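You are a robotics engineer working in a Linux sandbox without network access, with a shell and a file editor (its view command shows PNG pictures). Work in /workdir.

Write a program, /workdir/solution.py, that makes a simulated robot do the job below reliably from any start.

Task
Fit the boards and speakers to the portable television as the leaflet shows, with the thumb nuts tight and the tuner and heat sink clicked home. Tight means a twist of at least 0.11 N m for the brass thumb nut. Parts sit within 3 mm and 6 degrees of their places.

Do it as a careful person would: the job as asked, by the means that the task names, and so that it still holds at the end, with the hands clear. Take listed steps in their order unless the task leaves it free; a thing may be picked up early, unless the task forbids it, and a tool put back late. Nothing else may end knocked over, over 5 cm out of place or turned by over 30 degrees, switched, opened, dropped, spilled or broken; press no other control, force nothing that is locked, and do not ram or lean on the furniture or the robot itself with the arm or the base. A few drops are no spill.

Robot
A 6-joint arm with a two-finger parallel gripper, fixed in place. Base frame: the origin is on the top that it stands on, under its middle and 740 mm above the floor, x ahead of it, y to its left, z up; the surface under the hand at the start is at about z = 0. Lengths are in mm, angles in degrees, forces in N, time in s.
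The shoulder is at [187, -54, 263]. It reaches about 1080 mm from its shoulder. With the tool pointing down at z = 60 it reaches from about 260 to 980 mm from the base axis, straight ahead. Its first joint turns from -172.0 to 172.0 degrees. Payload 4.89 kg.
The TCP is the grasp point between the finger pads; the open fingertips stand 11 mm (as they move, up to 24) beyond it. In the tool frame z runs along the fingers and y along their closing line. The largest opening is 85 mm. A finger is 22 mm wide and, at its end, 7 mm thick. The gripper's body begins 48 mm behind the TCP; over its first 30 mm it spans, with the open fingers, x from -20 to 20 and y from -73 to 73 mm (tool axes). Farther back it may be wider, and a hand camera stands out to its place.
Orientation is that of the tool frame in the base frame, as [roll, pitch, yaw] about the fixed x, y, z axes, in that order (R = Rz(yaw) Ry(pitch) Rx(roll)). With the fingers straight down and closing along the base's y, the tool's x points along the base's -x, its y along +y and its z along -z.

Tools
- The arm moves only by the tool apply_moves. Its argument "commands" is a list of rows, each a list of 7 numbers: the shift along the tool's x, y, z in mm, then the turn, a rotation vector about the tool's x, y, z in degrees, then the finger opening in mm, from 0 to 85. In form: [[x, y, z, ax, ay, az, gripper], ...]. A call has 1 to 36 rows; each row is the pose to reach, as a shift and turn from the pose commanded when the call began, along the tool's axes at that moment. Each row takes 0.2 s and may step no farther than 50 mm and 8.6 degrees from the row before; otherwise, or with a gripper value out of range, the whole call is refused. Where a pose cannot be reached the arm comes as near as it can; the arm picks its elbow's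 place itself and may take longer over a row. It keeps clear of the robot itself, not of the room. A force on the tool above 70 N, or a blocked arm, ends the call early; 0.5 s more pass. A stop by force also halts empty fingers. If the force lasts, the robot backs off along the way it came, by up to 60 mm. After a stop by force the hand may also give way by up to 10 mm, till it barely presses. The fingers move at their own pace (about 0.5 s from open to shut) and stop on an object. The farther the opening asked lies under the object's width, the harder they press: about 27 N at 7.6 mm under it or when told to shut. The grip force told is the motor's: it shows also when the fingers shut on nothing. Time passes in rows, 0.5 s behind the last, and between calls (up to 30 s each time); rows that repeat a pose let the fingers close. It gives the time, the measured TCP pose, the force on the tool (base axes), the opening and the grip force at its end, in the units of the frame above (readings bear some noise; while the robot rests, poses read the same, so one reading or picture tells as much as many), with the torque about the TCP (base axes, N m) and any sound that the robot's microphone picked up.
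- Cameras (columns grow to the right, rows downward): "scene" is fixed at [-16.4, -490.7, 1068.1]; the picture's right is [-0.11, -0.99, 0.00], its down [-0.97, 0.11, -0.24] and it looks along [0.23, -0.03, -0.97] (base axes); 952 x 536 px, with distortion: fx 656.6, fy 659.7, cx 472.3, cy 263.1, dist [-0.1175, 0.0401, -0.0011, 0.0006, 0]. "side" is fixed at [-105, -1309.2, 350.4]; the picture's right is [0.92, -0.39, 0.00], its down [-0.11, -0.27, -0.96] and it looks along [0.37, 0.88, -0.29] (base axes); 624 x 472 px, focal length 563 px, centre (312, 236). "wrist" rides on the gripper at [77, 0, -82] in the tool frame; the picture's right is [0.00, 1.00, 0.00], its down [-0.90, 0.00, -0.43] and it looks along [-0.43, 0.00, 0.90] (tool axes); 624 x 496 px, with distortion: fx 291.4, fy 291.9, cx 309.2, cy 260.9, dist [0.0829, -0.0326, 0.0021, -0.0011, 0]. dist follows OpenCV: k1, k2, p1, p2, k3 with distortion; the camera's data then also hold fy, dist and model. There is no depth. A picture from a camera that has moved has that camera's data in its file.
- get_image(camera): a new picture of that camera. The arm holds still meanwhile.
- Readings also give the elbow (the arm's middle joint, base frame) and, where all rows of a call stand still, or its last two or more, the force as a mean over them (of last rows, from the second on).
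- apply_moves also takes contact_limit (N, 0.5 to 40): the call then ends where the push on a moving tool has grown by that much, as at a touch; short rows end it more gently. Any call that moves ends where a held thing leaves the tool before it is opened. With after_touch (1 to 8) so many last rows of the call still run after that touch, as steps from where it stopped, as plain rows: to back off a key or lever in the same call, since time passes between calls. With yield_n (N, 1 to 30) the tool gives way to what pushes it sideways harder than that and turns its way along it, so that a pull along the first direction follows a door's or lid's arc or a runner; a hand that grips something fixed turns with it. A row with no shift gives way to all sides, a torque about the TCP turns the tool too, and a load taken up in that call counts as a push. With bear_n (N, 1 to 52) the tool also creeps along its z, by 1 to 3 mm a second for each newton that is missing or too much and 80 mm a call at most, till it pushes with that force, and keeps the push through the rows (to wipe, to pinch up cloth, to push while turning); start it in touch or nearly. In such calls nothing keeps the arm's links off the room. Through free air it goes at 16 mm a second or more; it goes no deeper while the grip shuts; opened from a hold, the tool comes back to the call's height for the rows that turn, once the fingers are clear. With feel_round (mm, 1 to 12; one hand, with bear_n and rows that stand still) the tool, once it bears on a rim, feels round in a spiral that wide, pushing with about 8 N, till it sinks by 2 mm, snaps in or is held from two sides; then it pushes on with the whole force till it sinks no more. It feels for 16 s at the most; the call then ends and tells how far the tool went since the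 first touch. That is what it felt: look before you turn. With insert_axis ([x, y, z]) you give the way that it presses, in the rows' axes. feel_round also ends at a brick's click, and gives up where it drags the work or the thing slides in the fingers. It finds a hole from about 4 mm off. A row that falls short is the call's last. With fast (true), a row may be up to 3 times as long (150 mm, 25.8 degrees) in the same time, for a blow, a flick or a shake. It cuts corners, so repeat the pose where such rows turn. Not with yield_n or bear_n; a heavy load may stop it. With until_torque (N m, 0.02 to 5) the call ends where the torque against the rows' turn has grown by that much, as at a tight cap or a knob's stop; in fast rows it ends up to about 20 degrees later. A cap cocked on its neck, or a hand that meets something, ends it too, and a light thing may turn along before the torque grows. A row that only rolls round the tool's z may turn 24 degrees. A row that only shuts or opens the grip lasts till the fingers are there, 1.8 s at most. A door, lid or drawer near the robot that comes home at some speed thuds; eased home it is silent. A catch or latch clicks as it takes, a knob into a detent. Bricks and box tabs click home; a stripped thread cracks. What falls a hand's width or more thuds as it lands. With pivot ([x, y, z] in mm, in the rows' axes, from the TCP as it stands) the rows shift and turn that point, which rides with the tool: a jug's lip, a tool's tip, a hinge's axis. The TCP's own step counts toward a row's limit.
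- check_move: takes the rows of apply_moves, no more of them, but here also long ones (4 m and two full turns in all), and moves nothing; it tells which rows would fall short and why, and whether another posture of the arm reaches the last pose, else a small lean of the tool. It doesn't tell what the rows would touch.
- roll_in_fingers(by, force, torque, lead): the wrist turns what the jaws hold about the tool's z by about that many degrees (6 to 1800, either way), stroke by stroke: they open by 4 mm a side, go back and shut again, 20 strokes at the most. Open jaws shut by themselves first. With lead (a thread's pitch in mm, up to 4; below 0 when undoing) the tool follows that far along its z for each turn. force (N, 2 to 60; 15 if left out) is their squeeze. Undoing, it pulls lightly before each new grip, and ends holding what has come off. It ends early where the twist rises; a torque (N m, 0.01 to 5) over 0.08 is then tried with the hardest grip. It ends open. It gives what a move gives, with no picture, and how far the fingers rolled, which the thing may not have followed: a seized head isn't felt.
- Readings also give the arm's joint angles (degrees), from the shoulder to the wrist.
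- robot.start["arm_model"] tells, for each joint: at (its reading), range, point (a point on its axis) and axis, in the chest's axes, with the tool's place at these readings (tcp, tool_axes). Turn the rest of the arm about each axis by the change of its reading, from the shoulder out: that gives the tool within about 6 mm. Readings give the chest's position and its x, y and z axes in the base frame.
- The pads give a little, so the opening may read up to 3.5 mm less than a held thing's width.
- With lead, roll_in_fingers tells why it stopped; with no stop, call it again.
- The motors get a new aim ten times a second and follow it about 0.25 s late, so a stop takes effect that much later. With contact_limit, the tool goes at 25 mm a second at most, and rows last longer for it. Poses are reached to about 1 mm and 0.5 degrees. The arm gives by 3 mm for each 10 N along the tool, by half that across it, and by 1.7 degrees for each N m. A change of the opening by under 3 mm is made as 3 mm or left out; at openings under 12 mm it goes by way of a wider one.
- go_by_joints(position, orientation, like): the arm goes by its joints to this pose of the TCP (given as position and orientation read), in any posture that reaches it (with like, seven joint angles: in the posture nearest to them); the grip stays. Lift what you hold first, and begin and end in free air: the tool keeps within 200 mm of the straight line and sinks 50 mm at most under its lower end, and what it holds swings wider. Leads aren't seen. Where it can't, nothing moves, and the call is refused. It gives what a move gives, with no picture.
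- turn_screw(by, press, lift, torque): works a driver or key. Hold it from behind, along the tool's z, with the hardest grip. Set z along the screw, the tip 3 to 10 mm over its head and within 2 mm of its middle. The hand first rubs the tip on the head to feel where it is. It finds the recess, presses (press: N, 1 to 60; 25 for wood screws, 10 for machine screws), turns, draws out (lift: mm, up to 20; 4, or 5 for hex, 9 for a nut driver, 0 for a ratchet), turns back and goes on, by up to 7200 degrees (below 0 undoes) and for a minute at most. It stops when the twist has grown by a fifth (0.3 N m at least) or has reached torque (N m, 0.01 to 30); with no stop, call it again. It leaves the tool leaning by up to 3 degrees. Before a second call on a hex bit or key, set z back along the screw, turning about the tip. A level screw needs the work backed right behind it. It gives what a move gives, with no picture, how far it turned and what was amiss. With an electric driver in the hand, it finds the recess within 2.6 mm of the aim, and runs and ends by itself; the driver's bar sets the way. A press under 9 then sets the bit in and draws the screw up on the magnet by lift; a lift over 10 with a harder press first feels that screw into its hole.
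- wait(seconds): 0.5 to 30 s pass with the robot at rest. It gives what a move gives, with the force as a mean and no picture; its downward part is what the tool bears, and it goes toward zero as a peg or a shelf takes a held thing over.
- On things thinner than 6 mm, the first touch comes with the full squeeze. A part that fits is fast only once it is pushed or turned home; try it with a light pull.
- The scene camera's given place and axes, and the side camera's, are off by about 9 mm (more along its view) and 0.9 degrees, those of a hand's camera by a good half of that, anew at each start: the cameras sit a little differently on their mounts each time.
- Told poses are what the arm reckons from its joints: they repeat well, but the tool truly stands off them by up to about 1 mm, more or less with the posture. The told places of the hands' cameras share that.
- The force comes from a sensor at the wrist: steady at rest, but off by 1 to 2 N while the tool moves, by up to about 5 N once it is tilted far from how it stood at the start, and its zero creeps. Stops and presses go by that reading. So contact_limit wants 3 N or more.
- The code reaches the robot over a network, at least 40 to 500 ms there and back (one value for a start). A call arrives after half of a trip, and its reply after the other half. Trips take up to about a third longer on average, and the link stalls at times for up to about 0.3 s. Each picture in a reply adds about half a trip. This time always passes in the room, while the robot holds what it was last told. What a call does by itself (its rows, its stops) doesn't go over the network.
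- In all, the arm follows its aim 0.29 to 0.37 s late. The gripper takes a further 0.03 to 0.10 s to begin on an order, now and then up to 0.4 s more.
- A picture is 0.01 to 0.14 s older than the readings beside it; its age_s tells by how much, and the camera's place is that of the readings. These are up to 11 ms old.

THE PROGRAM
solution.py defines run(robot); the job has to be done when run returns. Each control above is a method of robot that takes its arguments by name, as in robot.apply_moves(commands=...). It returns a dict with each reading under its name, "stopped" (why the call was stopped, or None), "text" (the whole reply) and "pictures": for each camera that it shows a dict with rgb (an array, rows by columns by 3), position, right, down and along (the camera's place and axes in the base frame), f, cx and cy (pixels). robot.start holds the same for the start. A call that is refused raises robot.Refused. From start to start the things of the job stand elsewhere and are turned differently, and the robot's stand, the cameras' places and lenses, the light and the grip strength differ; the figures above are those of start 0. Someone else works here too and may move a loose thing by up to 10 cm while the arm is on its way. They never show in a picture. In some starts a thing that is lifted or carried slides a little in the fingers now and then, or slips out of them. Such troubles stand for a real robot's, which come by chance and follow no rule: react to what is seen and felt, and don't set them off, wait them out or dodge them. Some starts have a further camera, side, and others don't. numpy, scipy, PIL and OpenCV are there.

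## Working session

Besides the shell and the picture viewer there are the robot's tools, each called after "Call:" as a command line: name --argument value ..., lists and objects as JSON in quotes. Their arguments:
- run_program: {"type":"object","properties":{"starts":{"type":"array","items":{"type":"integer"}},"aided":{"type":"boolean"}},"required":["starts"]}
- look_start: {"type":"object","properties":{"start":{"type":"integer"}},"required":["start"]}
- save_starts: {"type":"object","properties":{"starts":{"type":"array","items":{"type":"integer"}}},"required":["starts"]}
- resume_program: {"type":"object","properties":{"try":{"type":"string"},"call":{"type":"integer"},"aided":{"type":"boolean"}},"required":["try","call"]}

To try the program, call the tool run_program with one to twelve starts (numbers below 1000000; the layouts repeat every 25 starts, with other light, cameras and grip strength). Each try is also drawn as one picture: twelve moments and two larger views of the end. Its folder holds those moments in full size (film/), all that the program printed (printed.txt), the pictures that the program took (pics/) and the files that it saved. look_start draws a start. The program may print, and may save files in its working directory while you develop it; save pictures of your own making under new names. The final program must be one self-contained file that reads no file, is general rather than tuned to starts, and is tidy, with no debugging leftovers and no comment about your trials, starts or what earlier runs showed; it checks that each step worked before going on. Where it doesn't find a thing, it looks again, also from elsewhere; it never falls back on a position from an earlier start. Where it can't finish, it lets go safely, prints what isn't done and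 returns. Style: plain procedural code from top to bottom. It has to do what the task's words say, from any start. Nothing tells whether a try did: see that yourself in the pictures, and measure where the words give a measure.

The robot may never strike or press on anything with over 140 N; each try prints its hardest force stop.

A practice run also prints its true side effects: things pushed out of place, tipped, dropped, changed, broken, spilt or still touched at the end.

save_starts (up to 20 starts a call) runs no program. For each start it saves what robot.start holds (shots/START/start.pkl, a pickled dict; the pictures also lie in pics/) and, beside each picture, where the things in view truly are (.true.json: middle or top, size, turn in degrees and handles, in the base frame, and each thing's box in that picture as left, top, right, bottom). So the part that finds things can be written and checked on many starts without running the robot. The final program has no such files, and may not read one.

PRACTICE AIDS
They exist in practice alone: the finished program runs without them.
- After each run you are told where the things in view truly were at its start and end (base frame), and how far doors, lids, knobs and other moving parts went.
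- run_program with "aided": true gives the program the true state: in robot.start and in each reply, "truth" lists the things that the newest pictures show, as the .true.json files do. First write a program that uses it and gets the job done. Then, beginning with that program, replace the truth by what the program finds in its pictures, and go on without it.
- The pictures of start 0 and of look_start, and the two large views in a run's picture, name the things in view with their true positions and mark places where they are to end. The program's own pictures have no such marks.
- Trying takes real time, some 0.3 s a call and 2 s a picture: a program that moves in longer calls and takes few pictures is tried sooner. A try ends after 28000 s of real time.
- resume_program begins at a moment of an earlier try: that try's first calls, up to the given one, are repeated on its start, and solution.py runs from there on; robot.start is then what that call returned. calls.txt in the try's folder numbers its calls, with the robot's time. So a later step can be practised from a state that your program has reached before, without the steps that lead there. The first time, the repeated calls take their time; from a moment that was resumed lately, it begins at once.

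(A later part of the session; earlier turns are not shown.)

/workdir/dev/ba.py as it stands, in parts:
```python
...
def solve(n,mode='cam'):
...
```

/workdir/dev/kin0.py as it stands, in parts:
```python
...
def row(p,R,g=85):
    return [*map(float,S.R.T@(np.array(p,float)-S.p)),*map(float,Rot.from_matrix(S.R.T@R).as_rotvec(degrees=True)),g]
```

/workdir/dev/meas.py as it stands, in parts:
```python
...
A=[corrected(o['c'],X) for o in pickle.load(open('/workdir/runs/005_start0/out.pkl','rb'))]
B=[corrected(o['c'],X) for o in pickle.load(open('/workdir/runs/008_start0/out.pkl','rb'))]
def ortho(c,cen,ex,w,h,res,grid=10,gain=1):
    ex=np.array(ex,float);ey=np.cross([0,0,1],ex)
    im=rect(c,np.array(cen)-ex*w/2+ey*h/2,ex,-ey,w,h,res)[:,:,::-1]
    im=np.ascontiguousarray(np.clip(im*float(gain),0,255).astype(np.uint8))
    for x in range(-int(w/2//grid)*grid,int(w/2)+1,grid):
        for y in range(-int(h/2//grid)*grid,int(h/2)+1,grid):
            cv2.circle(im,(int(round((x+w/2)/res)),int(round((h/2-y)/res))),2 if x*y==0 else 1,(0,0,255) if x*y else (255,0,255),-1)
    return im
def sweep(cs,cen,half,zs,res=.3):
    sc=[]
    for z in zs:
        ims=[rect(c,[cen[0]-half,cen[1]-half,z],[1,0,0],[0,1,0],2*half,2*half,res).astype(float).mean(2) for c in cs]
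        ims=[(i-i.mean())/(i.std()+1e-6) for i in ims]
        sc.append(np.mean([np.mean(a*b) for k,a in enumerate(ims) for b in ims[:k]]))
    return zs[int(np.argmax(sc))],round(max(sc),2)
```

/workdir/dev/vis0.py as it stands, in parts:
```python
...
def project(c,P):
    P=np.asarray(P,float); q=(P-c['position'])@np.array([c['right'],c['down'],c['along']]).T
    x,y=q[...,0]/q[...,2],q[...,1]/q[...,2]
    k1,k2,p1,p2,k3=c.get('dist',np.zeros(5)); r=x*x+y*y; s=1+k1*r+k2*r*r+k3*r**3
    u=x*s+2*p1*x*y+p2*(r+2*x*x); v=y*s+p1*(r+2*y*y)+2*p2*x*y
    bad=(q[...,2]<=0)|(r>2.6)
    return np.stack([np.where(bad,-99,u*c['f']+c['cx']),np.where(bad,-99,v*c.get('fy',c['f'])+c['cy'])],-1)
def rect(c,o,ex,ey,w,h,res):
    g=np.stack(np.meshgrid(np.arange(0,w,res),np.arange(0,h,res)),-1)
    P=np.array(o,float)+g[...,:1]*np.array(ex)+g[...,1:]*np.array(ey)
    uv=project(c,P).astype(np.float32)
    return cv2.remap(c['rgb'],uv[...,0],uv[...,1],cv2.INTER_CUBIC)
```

View /workdir/pics/a.png

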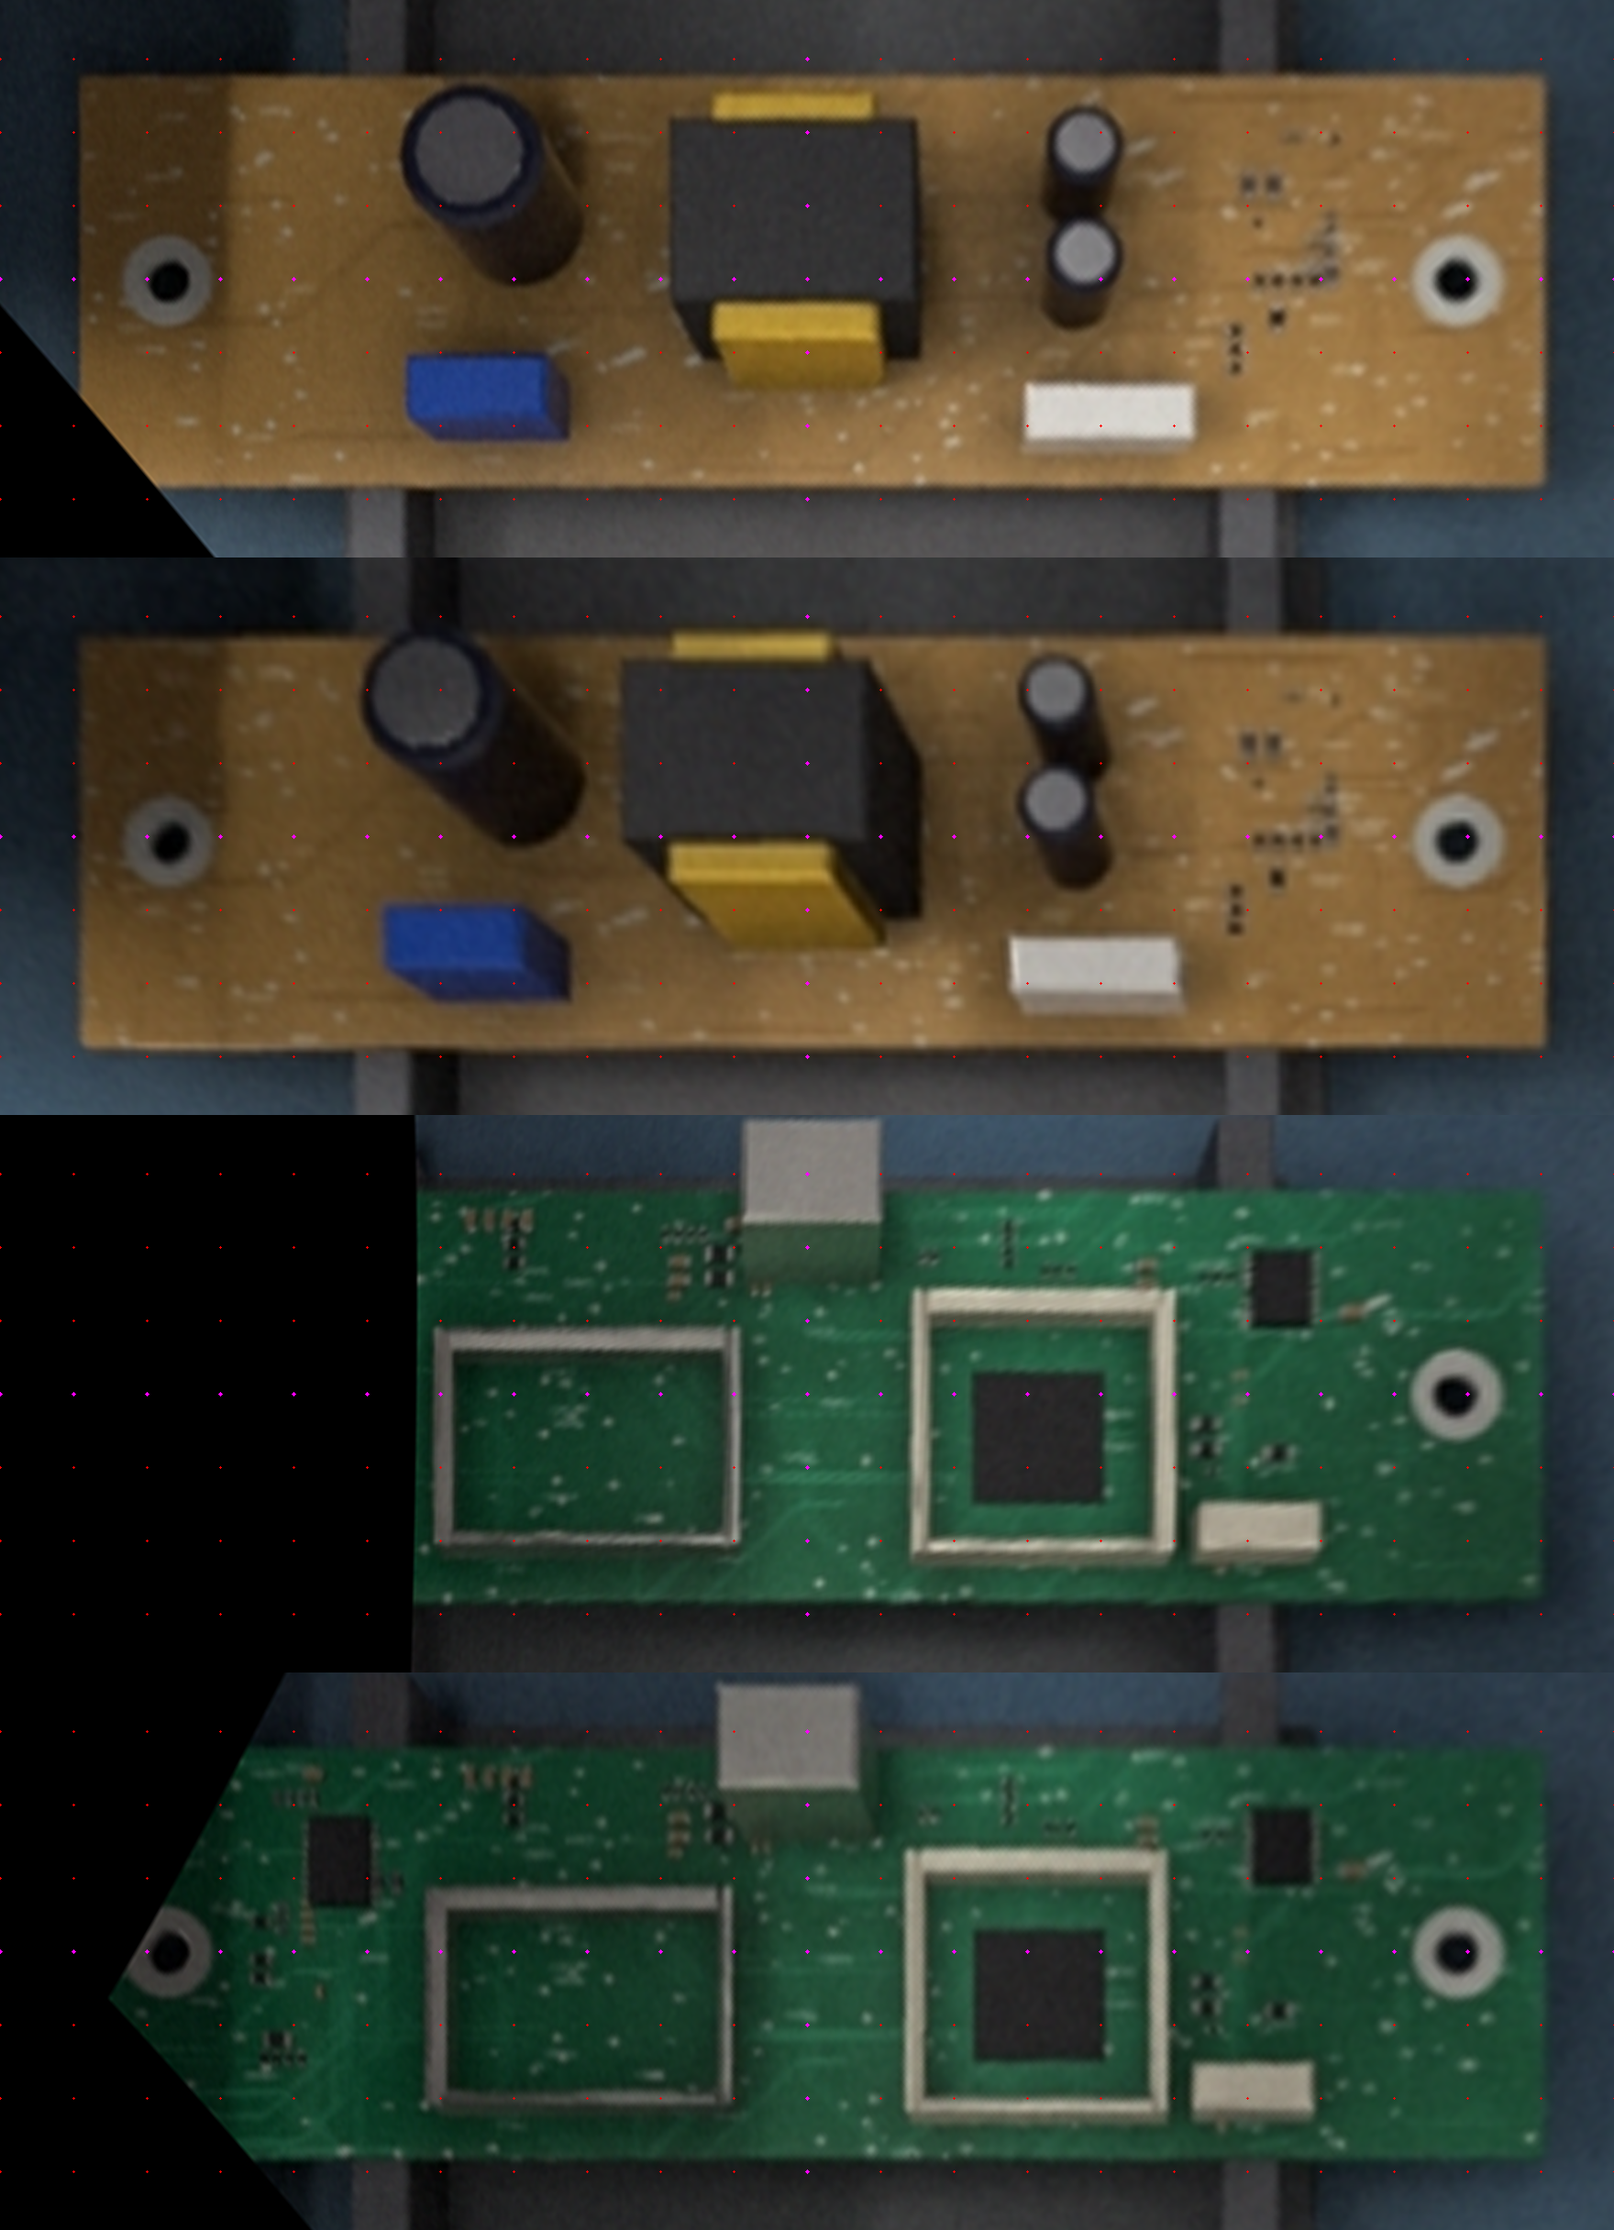

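```bash
cd /workdir && python3 - <<'EOF'
import sys; sys.path.insert(0,'/workdir/dev')
from meas import *
r1=[ortho(B[i],(232.4,-90.6,21.6),(1,0,0),112,56,.125,5) for i in (11,14)]
r2=[ortho(A[i],(316,-737.5,z),(np.cos(np.radians(166)),np.sin(np.radians(166)),0),128,48,1/7,5,2) for i,z in ((26,12.5),(27,24))]
r3=[ortho(A[i],(404,-733,16),(1,0,0),56,56,.125,5) for i in (24,25)]+[ortho(A[i],(362,-652,z),(1,0,0),56,56,.125,5,4) for i,z in ((23,20),(22,20))]
for z in (18,20,22,24): print(z,sweep([A[i] for i in (22,23,24)],(362,-652),12,[z]))
cv2.imwrite('/workdir/pics/a.png',np.vstack([np.hstack(r)[:,:1792] for r in (r1,r2,r3)]))
# studs: vertical planes facing the camera
T=np.array([268.15,-440.55]);rows=[]
for sx,sy in ((-138,70),(38,70),(-38,-2),(138,-2),(-140,-78),(-40,-78),(40,-78),(140,-78)):
    p=np.array([T[0]+sy,T[1]-sx,50]);row=[]
    cand=[]
    for c in A[9:21]:
        u=project(c,p);d=p-c['position'];
        if 20<u[0]<600 and 30<u[1]<480 and not(u[1]>300 and abs(u[0]-310)>70): cand.append((np.linalg.norm(d)/np.hypot(*d[:2])*np.linalg.norm(d),id(c),c))
    for _,_,c in sorted(cand)[:4]:
        d=p-c['position'];e=np.cross(d,[0,0,1]);e/=np.linalg.norm(e)
        im=np.ascontiguousarray(rect(c,p-e*7+[0,0,20],e,[0,0,-1],14,42,.125)[:,:,::-1])
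        for z in range(30,71,5): cv2.circle(im,(56,int((70-z)*8)),1,(0,0,255),-1)
        row.append(im)
    while len(row)<4: row.append(np.zeros((336,112,3),np.uint8))
    rows.append(np.hstack(row))
cv2.imwrite('/workdir/pics/b.png',np.vstack([np.hstack(rows[:4]),np.hstack(rows[4:])]))
EOF
```

```text
18 (18, np.float64(0.72))
20 (20, np.float64(0.68))
22 (22, np.float64(0.51))
24 (24, np.float64(0.46))
```

View /workdir/pics/a.png

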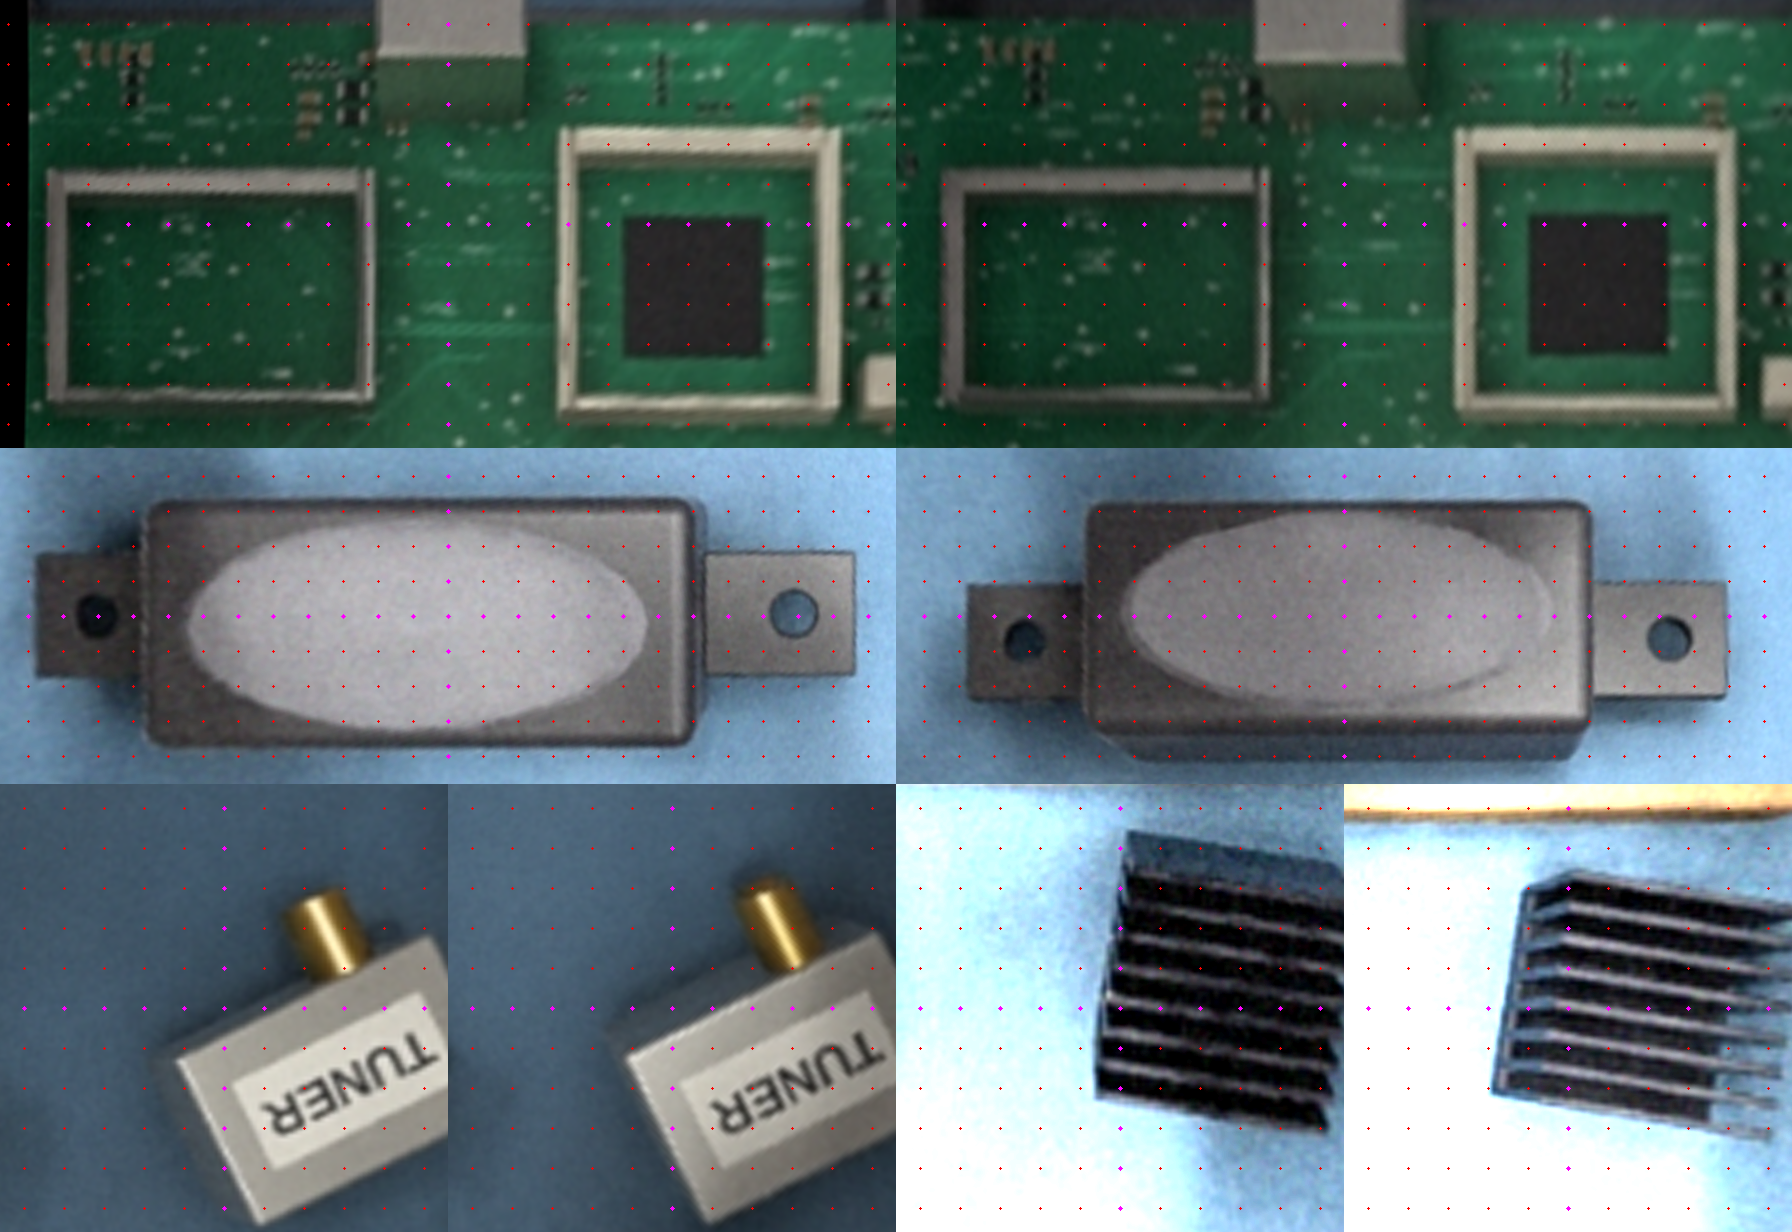

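View /workdir/pics/b.png

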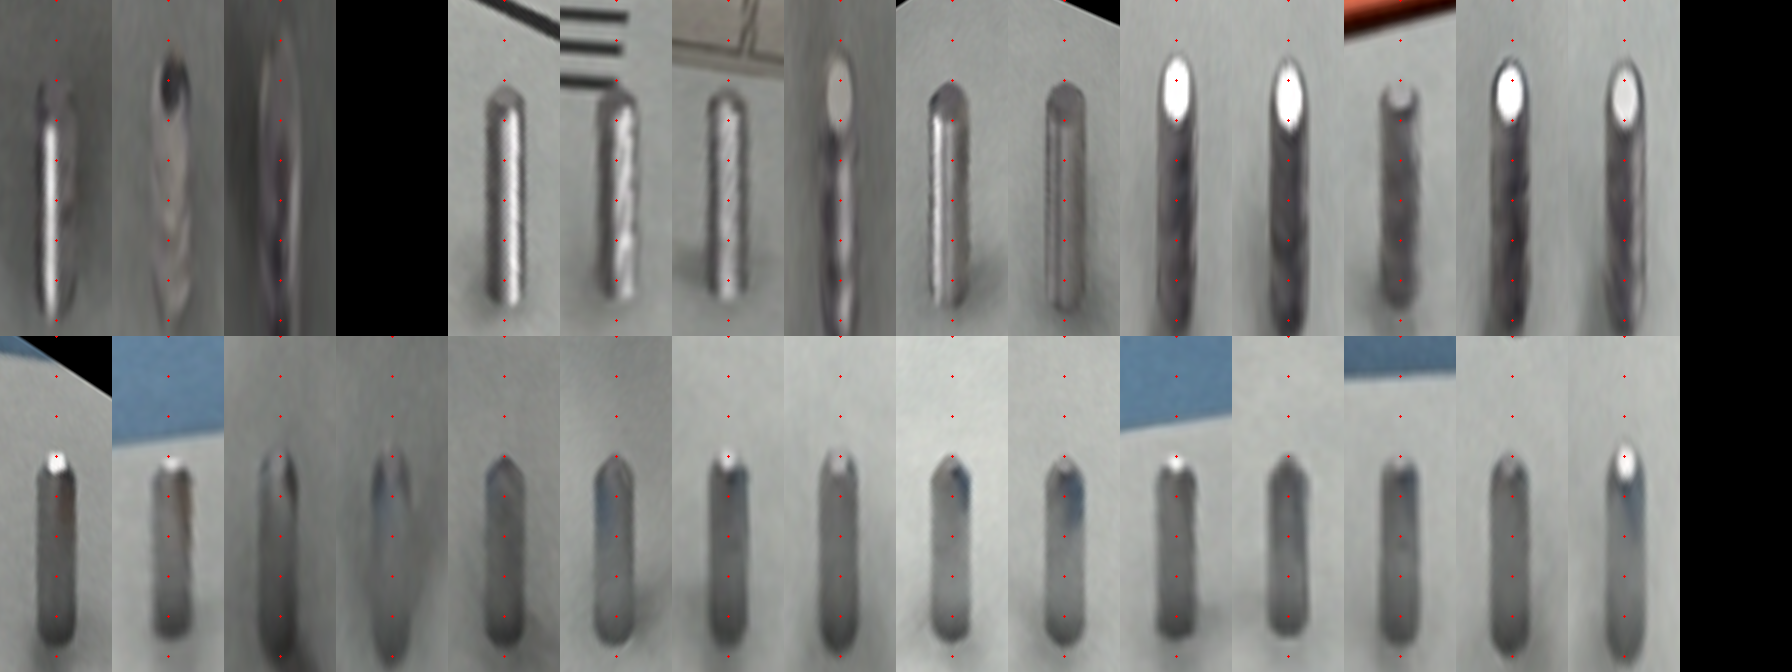

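```bash
cd /workdir && python3 - <<'EOF'
import sys; sys.path.insert(0,'/workdir/dev')
from meas import *
ims=[B[i]['rgb'][:,:,::-1] for i in (23,24,25,26,27,28)]
ims=[cv2.resize(i,None,fx=1,fy=1) for i in ims]
cv2.imwrite('/workdir/pics/a.png',np.vstack([np.hstack(ims[:3]),np.hstack(ims[3:])]))
EOF
```

```text
(no output)
```

View /workdir/pics/a.png

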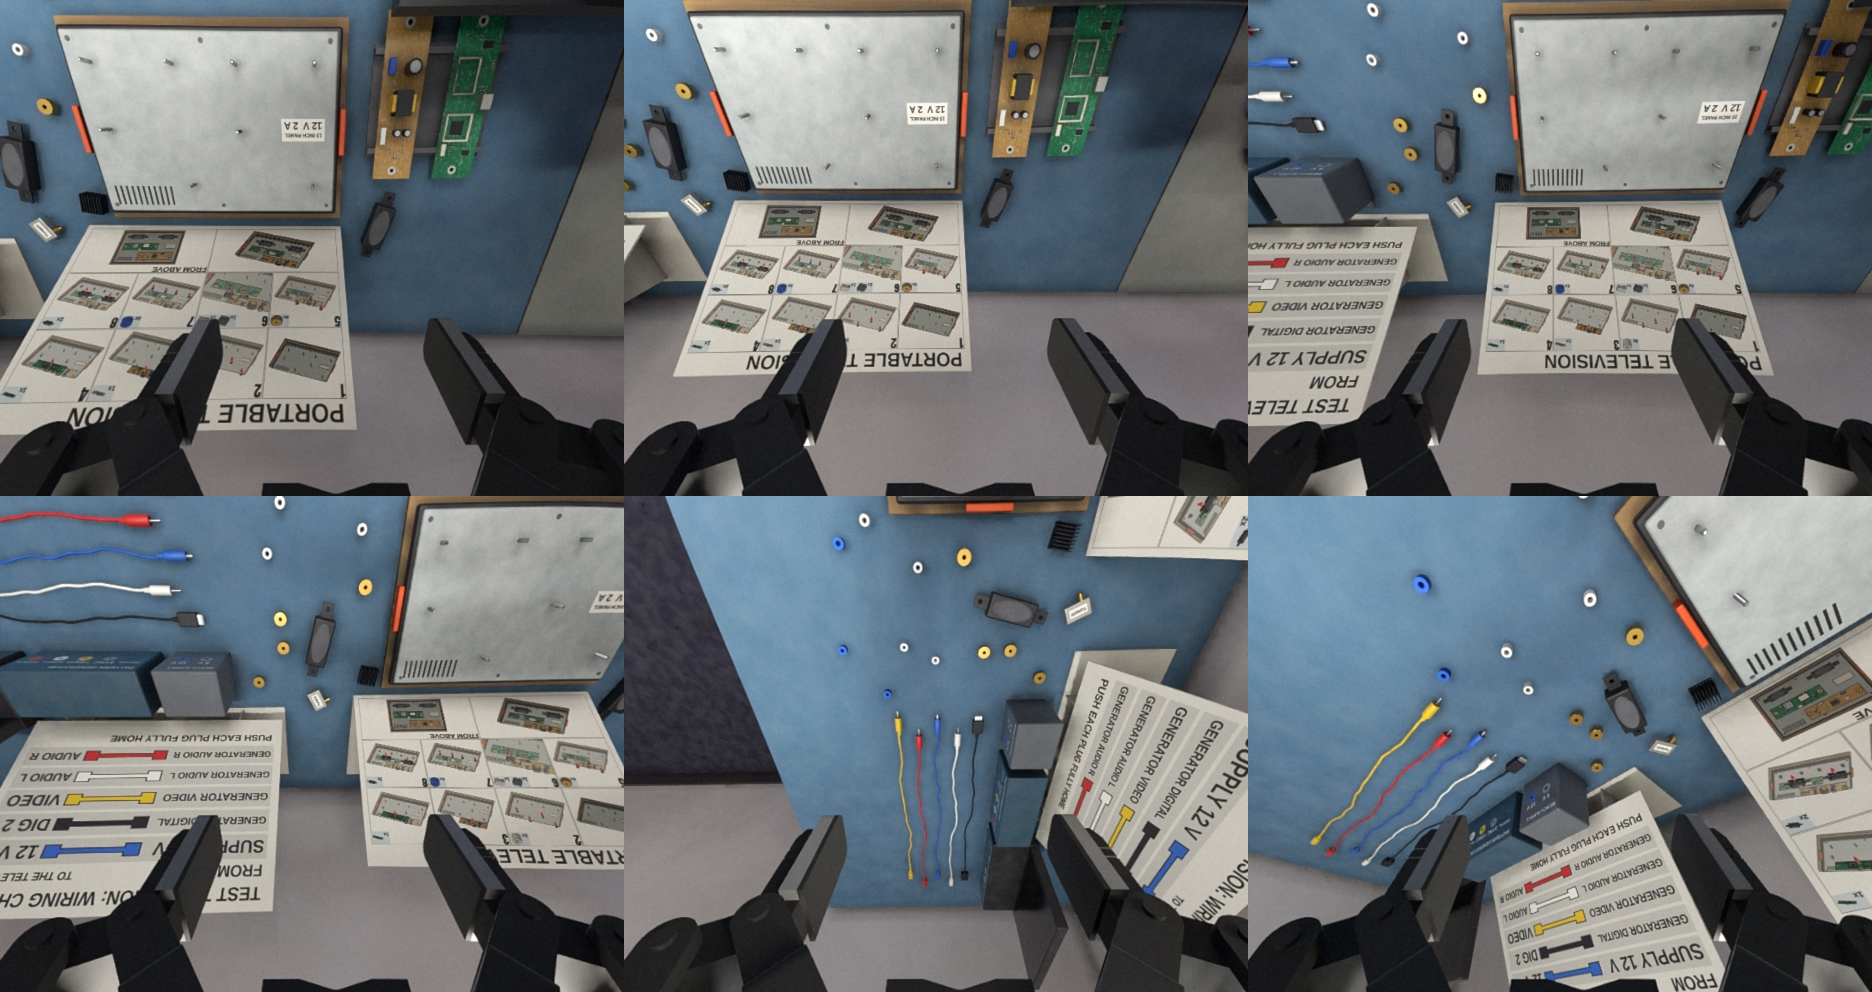

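```bash
cd /workdir && cat >> dev/meas.py <<'EOF'
def ray(c,u,v):
    x,y=cv2.undistortPoints(np.array([[[u,v]]],float),K(c),np.array(c.get('dist',np.zeros(5))))[0,0]
    r=c['right']*x+c['down']*y+c['along'];return r/np.linalg.norm(r)
def tri(obs):
    M=np.zeros((3,3));b=np.zeros(3)
    for c,u,v in obs:
        r=ray(c,u,v);m=np.eye(3)-np.outer(r,r);M+=m;b+=m@c['position']
    return np.linalg.solve(M,b)
def onz(c,u,v,z=0):
    r=ray(c,u,v);return c['position']+r*(z-c['position'][2])/r[2]
EOF
python3 - <<'EOF'
import sys; sys.path.insert(0,'/workdir/dev')
from meas import *
import json
tv=lambda p:np.round([-(p[1]+440.5),p[0]-268.2,p[2]])
def t(n,*o):print(n,tv(tri([(B[i],u,v) for i,u,v in o])))
t('leaf br',(23,90,226),(24,110,201),(25,247,202),(26,353,200),(27,463,60),(28,453,222))
t('leaf bl',(23,340,226),(24,338,201),(25,471,202))
t('leaf tl',(23,357,429),(24,348,371),(25,526,374))
t('leaf tr',(24,50,376),(25,231,373),(26,368,369))
t('chart bl',(25,169,227),(26,281,226),(27,464,166),(28,394,296))
t('chart tl',(25,116,425),(26,273,415))
t('cbase fl',(25,185,214),(26,283,212),(27,451,156),(28,387,271))
t('cbase bl',(26,288,278),(27,551,154),(28,434,312))
t('sup fl',(26,222,175),(27,386,227));t('sup bl',(26,222,219),(27,435,227));t('sup fr',(26,151,175),(27,386,274))
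for n,i,u,v,z in (('wall',23,400,333,0),('table left',23,520,333,0),('table front',27,42,5,0),('table front',27,190,320,0),('plugs',27,353,220,3),('plug y',27,273,215,3),('plug b',27,313,218,3),('rack',23,372,45,16),('rack',23,366,153,16),('rack',23,507,47,16),('rack',23,482,153,16),('mat',23,55,17,12),('mat',23,341,218,12)):
    print(n,tv(onz(B[i],u,v,z)))
# robot plate from scene + side of start 0
d=pickle.load(open('/workdir/shots/0/start.pkl','rb'))['pictures']
for u,v in ((283,335),(287,487)):print('plate',onz(d['scene'],u,v,100.5))
d=pickle.load(open('/workdir/shots/18/start.pkl','rb'))['pictures']
for u,v in ((300,388),(98,408),(309,250),(245,252),(128,378)):print('plate18',onz(d['scene'],u,v,100.5))
d=pickle.load(open('/workdir/shots/9/start.pkl','rb'))['pictures']
for u,v in ((1242-952,806-536),(1069-952,846-536),(980-952,792-536),(1080-952,828-536)):print('plate9',onz(d['scene'],u,v,100.5))
EOF
```

```text
leaf br [233. 147.   6.]
leaf bl [-187.  150.    1.]
leaf tl [-188.  296.  265.]
leaf tr [232. 296. 264.]
chart bl [365. 170.  59.]
chart tl [365. 310. 322.]
cbase fl [366. 176.  -5.]
cbase bl [365. 328.  13.]
sup fl [428.  45. 141.]
sup bl [460. 142.  83.]
sup fr [536.  62. 113.]
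wall [-321.  380.    0.]
table left [-559.  375.    0.]
table front [ 172. -421.    0.]
table front [ 766. -375.    0.]
plugs [486.  13.   3.]
plug y [ 474. -144.    3.]
plug b [481. -66.   3.]
rack [-215. -101.   16.]
rack [-219.   28.   16.]
rack [-387.  -96.   16.]
rack [-390.   30.   16.]
mat [ 182. -127.   12.]
mat [-187.  130.   12.]
plate [ 138.8  -222.98  100.5 ]
plate [ -80.26 -216.67  100.5 ]
plate18 [ 157.77 -229.49  100.5 ]
plate18 [-122.82 -223.91  100.5 ]
plate18 [156.01 104.97 100.5 ]
plate18 [ 37.2 120.1 100.5]
plate18 [ -95.37 -172.11  100.5 ]
plate9 [ 104.08 -282.08  100.5 ]
plate9 [-125.12 -176.67  100.5 ]
plate9 [-141.13  124.15  100.5 ]
plate9 [ -90.02 -139.53  100.5 ]
```

```bash
cd /workdir && cat > dev/overlay.py <<'EOF'
import sys; sys.path.insert(0,'/workdir/dev')
from meas import *
import json,glob
def tvpose(i):
    th=[t for f in glob.glob(f'/workdir/shots/{i}/pics/*.true.json') for t in json.load(open(f))['things'] if 'brown' in t['name']][0]
    c,yaw=np.array(th['centre'][:2]),th['yaw']
    if i==21: c,yaw=np.array([282.,-130]),0
    R=Rot.from_euler('z',yaw,degrees=True).as_matrix()
    return np.r_[c,0]+R@[36,-260,0],R@Rot.from_euler('z',-90,degrees=True).as_matrix()
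def box(lo,hi):
    c=np.array([[x,y,z] for x in (lo[0],hi[0]) for y in (lo[1],hi[1]) for z in (lo[2],hi[2])],float)
    return [(c[a],c[b]) for a in range(8) for b in range(a) if bin(a^b).count('1')==1]
def poly(*p): p=np.array(p,float);return [(p[k],p[k-1]) for k in range(len(p))]
def draw(im,c,segs,col):
    for a,b in segs:
        u=project(c,np.linspace(a,b,20))
        for k in range(19):
            if u[k,0]!=-99 and u[k+1,0]!=-99: cv2.line(im,tuple(np.round(u[k]).astype(int)),tuple(np.round(u[k+1]).astype(int)),col,1)
station=poly((-188,148,0),(232,148,0),(232,296,264),(-188,296,264))+poly((365,170,59),(365,310,322),(785,310,322),(785,170,59))+box((-170,-112,12),(170,112,34))+box((450,55,0),(540,135,85))+box((-388,-98,0),(-217,30,16))
plate=box((-125,-228,75),(158,120,100.5))
if __name__=='__main__':
    ims=[]
    for i in map(int,sys.argv[1:]):
        c=pickle.load(open(f'/workdir/shots/{i}/start.pkl','rb'))['pictures']['scene'];im=np.ascontiguousarray(c['rgb'][:,:,::-1])
        o,R=tvpose(i)
        draw(im,c,[(o+R@a,o+R@b) for a,b in station],(0,0,255));draw(im,c,plate,(0,255,0));ims.append(im)
    cv2.imwrite('/workdir/pics/a.png',np.vstack([np.hstack(ims[k:k+2]) for k in range(0,len(ims),2)]))
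EOF
python3 dev/overlay.py 2 9 11 14 15 24
```

```text
(no output)
```

View /workdir/pics/a.png

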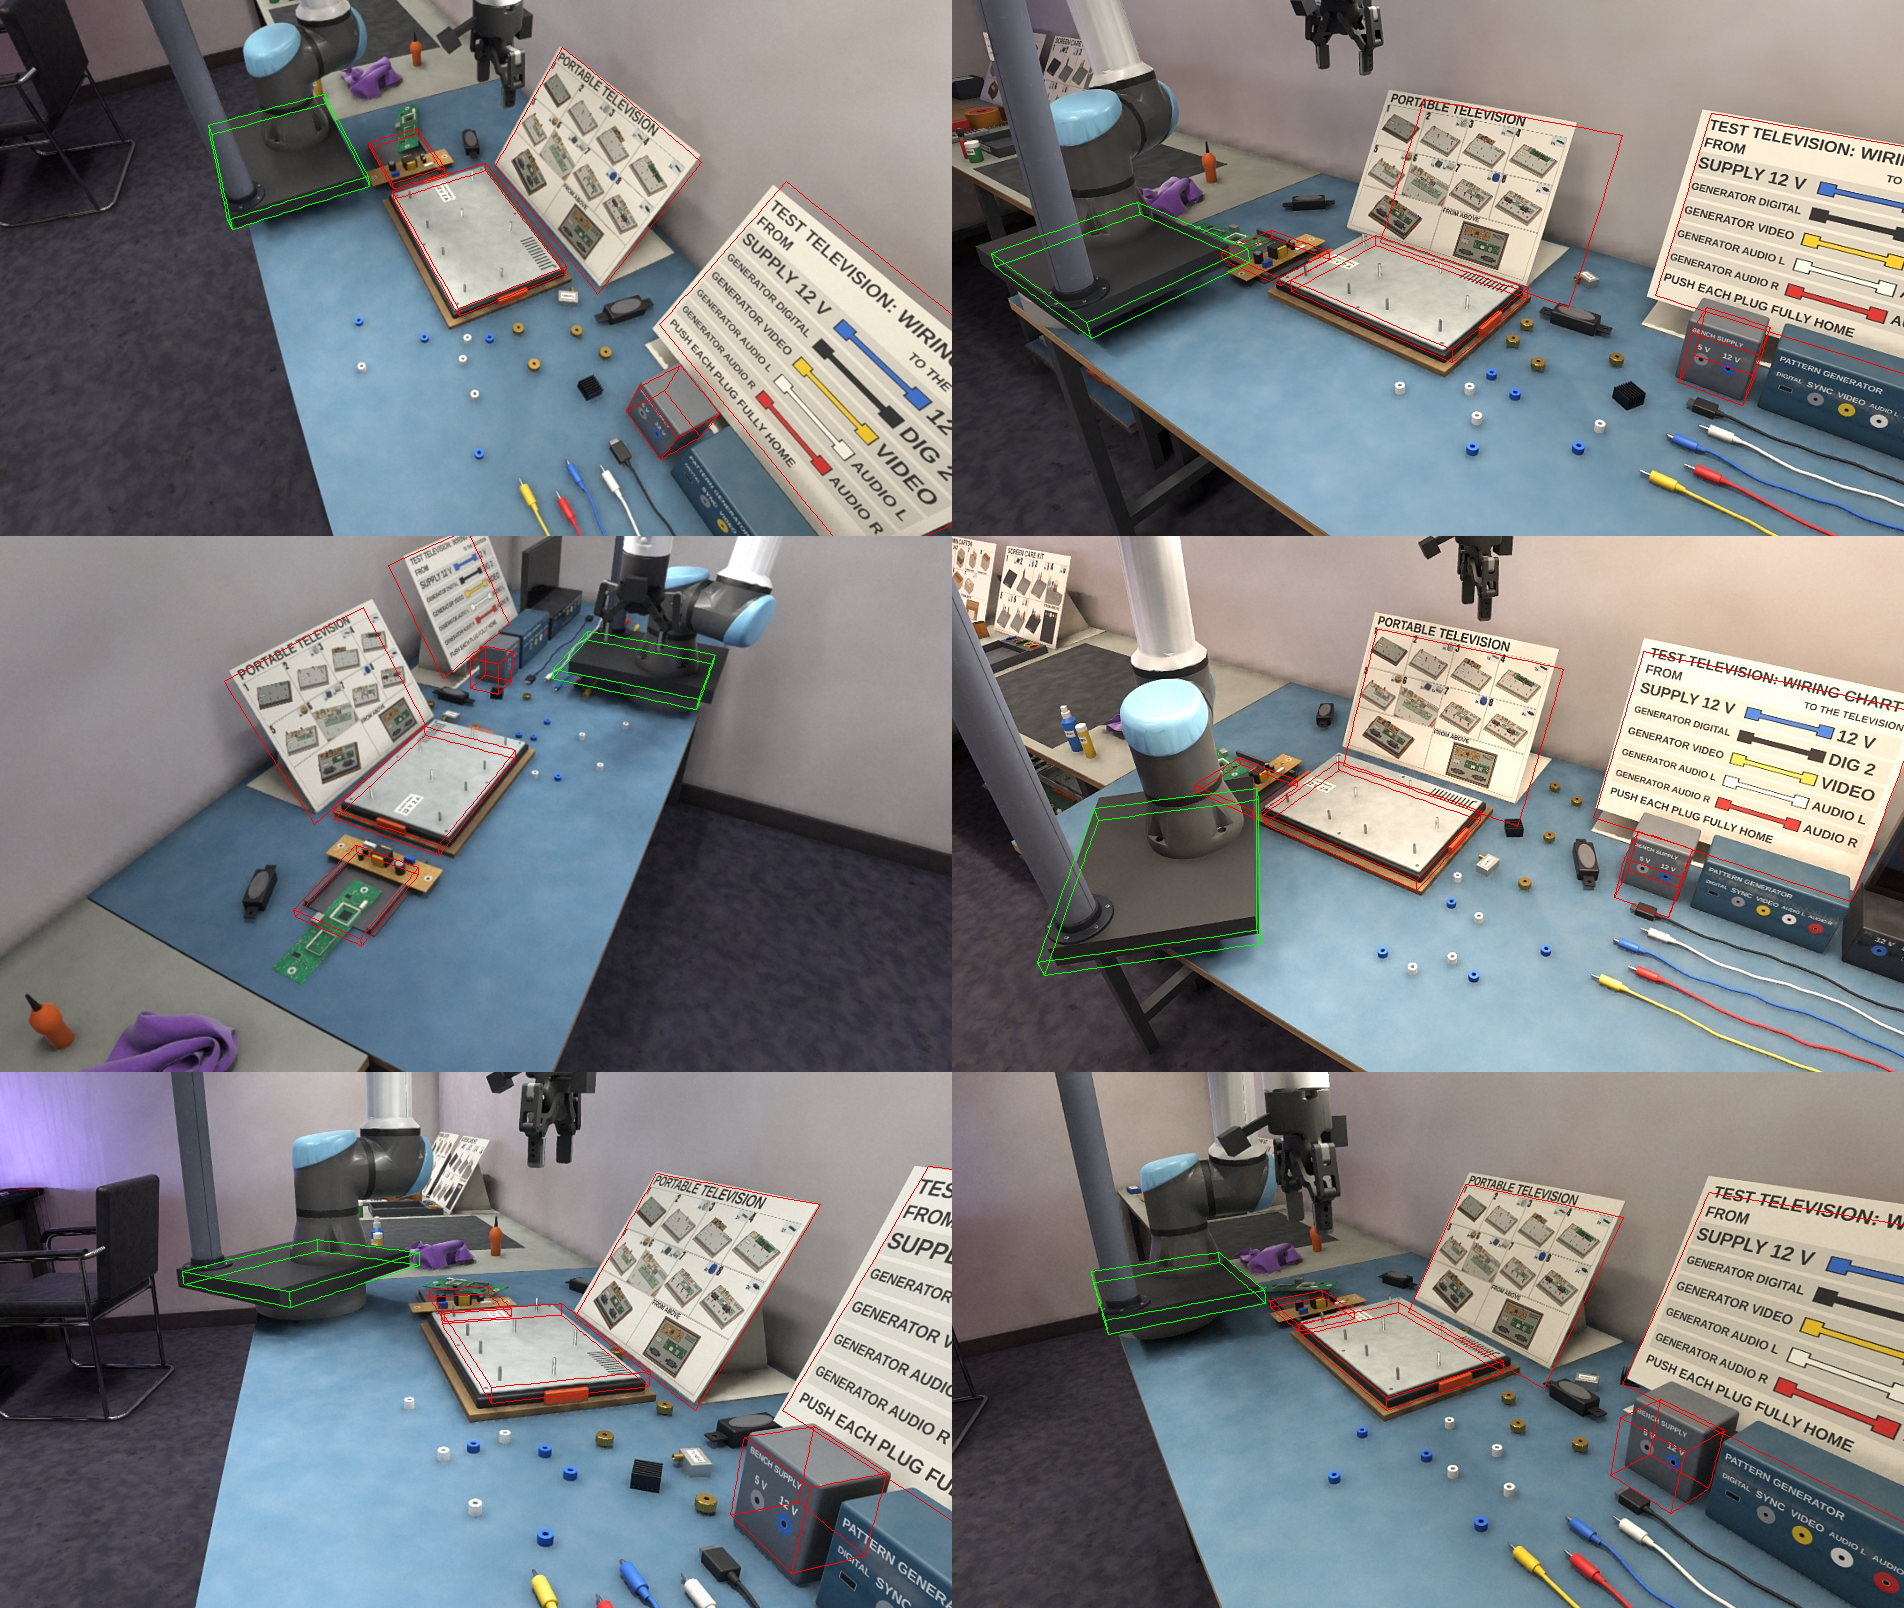

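```bash
cd /workdir && python3 - <<'EOF'
import sys; sys.path.insert(0,'/workdir/dev')
from overlay import *
def chroma(p):
    l=np.log(np.asarray(p,float)+8);return np.stack([l[...,0]-l[...,2],l[...,1]-(l[...,0]+l[...,2])/2,l.mean(-1)],-1)
for i in range(25):
    d=pickle.load(open(f'shots/{i}/start.pkl','rb'))['pictures'];o,R=tvpose(i);line=f'{i:2d} '
    for cam in ('wrist','scene'):
        c=d[cam];ch=chroma(cv2.GaussianBlur(c['rgb'],(0,0),.8))
        def samp(P):
            u=np.round(project(c,o+np.array(P)@R.T)).astype(int);ok=(u[:,0]>=0)&(u[:,1]>=0)&(u[:,0]<ch.shape[1])&(u[:,1]<(300 if cam=='wrist' else ch.shape[0]))
            return np.median(ch[u[ok,1],u[ok,0]],0) if ok.sum()>5 else np.full(3,np.nan)
        g=lambda x0,x1,y0,y1,z:[[x,y,z] for x in np.linspace(x0,x1,15) for y in np.linspace(y0,y1,15)]
        t=samp(g(-100,450,-330,-150,0)+g(210,420,-150,130,0));p=samp(g(-120,120,-70,70,34))
        line+=f'{cam} table {t} plate {p} '
    print(line)
ims=[pickle.load(open(f'shots/{i}/start.pkl','rb'))['pictures']['wrist']['rgb'][:330,:,::-1] for i in range(24)]
cv2.imwrite('pics/a.png',cv2.resize(np.vstack([np.hstack(ims[k:k+4]) for k in range(0,24,4)]),None,fx=.75,fy=.75,interpolation=cv2.INTER_AREA))
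EOF
```

```text
 0 wrist table [-0.41  0.05  4.96] plate [nan nan nan] scene table [-0.4   0.05  4.85] plate [0.02 0.02 5.17] 
 1 wrist table [-0.38  0.06  5.02] plate [0.03 0.04 5.31] scene table [-0.33  0.06  5.1 ] plate [0.08 0.03 5.33] 
 2 wrist table [-0.31  0.04  4.75] plate [0.12 0.01 5.16] scene table [-0.37  0.05  5.01] plate [0.05 0.02 5.28] 
 3 wrist table [-0.4   0.06  4.95] plate [0.02 0.03 5.3 ] scene table [-0.46  0.07  4.95] plate [-0.05  0.03  5.33] 
 4 wrist table [-0.44  0.04  4.67] plate [-0.01  0.01  5.11] scene table [-0.4   0.03  4.87] plate [0.03 0.   5.18] 
 5 wrist table [-0.43  0.02  4.97] plate [-0.01 -0.    5.23] scene table [-0.41  0.04  4.83] plate [0.01 0.01 5.13] 
 6 wrist table [-0.32  0.04  4.96] plate [0.07 0.02 5.37] scene table [-0.39  0.05  5.06] plate [0.02 0.02 5.31] 
 7 wrist table [-0.54  0.06  5.17] plate [nan nan nan] scene table [-0.27  0.04  4.94] plate [0.14 0.01 5.2 ] 
 8 wrist table [-0.35  0.05  4.72] plate [0.07 0.03 5.25] scene table [-0.36  0.06  4.96] plate [0.06 0.03 5.25] 
 9 wrist table [-0.35  0.04  4.87] plate [0.06 0.02 5.35] scene table [-0.32  0.05  5.03] plate [0.09 0.02 5.29] 
10 wrist table [-0.32  0.04  4.87] plate [0.1  0.01 5.13] scene table [-0.38  0.04  5.35] plate [0.   0.   5.57] 
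11 wrist table [-0.49  0.04  4.93] plate [-0.07  0.01  5.32] scene table [-0.43  0.05  4.97] plate [-0.01  0.02  5.31] 
12 wrist table [-0.4   0.05  4.72] plate [0.02 0.02 5.21] scene table [-0.46  0.06  4.74] plate [-0.03  0.04  5.2 ] 
13 wrist table [-0.19  0.02  5.15] plate [ 0.2  -0.    5.42] scene table [-0.34  0.04  5.12] plate [0.06 0.01 5.35] 
14 wrist table [-0.25  0.06  4.94] plate [0.1  0.03 5.35] scene table [-0.22  0.04  5.2 ] plate [0.16 0.02 5.45] 
15 wrist table [-0.42  0.04  5.17] plate [-0.02  0.01  5.45] scene table [-0.39  0.05  5.09] plate [0.01 0.02 5.35] 
16 wrist table [-0.46  0.06  5.01] plate [-0.05  0.03  5.36] scene table [-0.48  0.06  4.97] plate [-0.07  0.03  5.27] 
17 wrist table [-0.35  0.05  4.83] plate [0.06 0.02 5.21] scene table [-0.41  0.06  4.94] plate [0.   0.03 5.13] 
18 wrist table [-0.35  0.02  4.77] plate [0.06 0.   5.22] scene table [-0.4   0.04  4.9 ] plate [0.02 0.02 5.21] 
19 wrist table [-0.35  0.04  4.99] plate [0.05 0.01 5.38] scene table [-0.29  0.03  4.95] plate [0.12 0.   5.14] 
20 wrist table [-0.45  0.03  5.  ] plate [nan nan nan] scene table [-0.46  0.04  4.75] plate [-0.03  0.02  5.09] 
21 wrist table [-0.39  0.06  5.18] plate [nan nan nan] scene table [-0.49  0.07  5.  ] plate [-0.09  0.04  5.31] 
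22 wrist table [-0.41  0.03  5.02] plate [ 0.01 -0.    5.28] scene table [-0.44  0.03  4.87] plate [-0.01 -0.    5.21] 
23 wrist table [-0.42  0.04  4.89] plate [-0.01  0.    5.4 ] scene table [-0.4   0.04  5.13] plate [0.   0.01 5.38] 
24 wrist table [-0.34  0.05  4.83] plate [0.09 0.03 5.19] scene table [-0.33  0.06  4.9 ] plate [0.1  0.03 5.25] 
```

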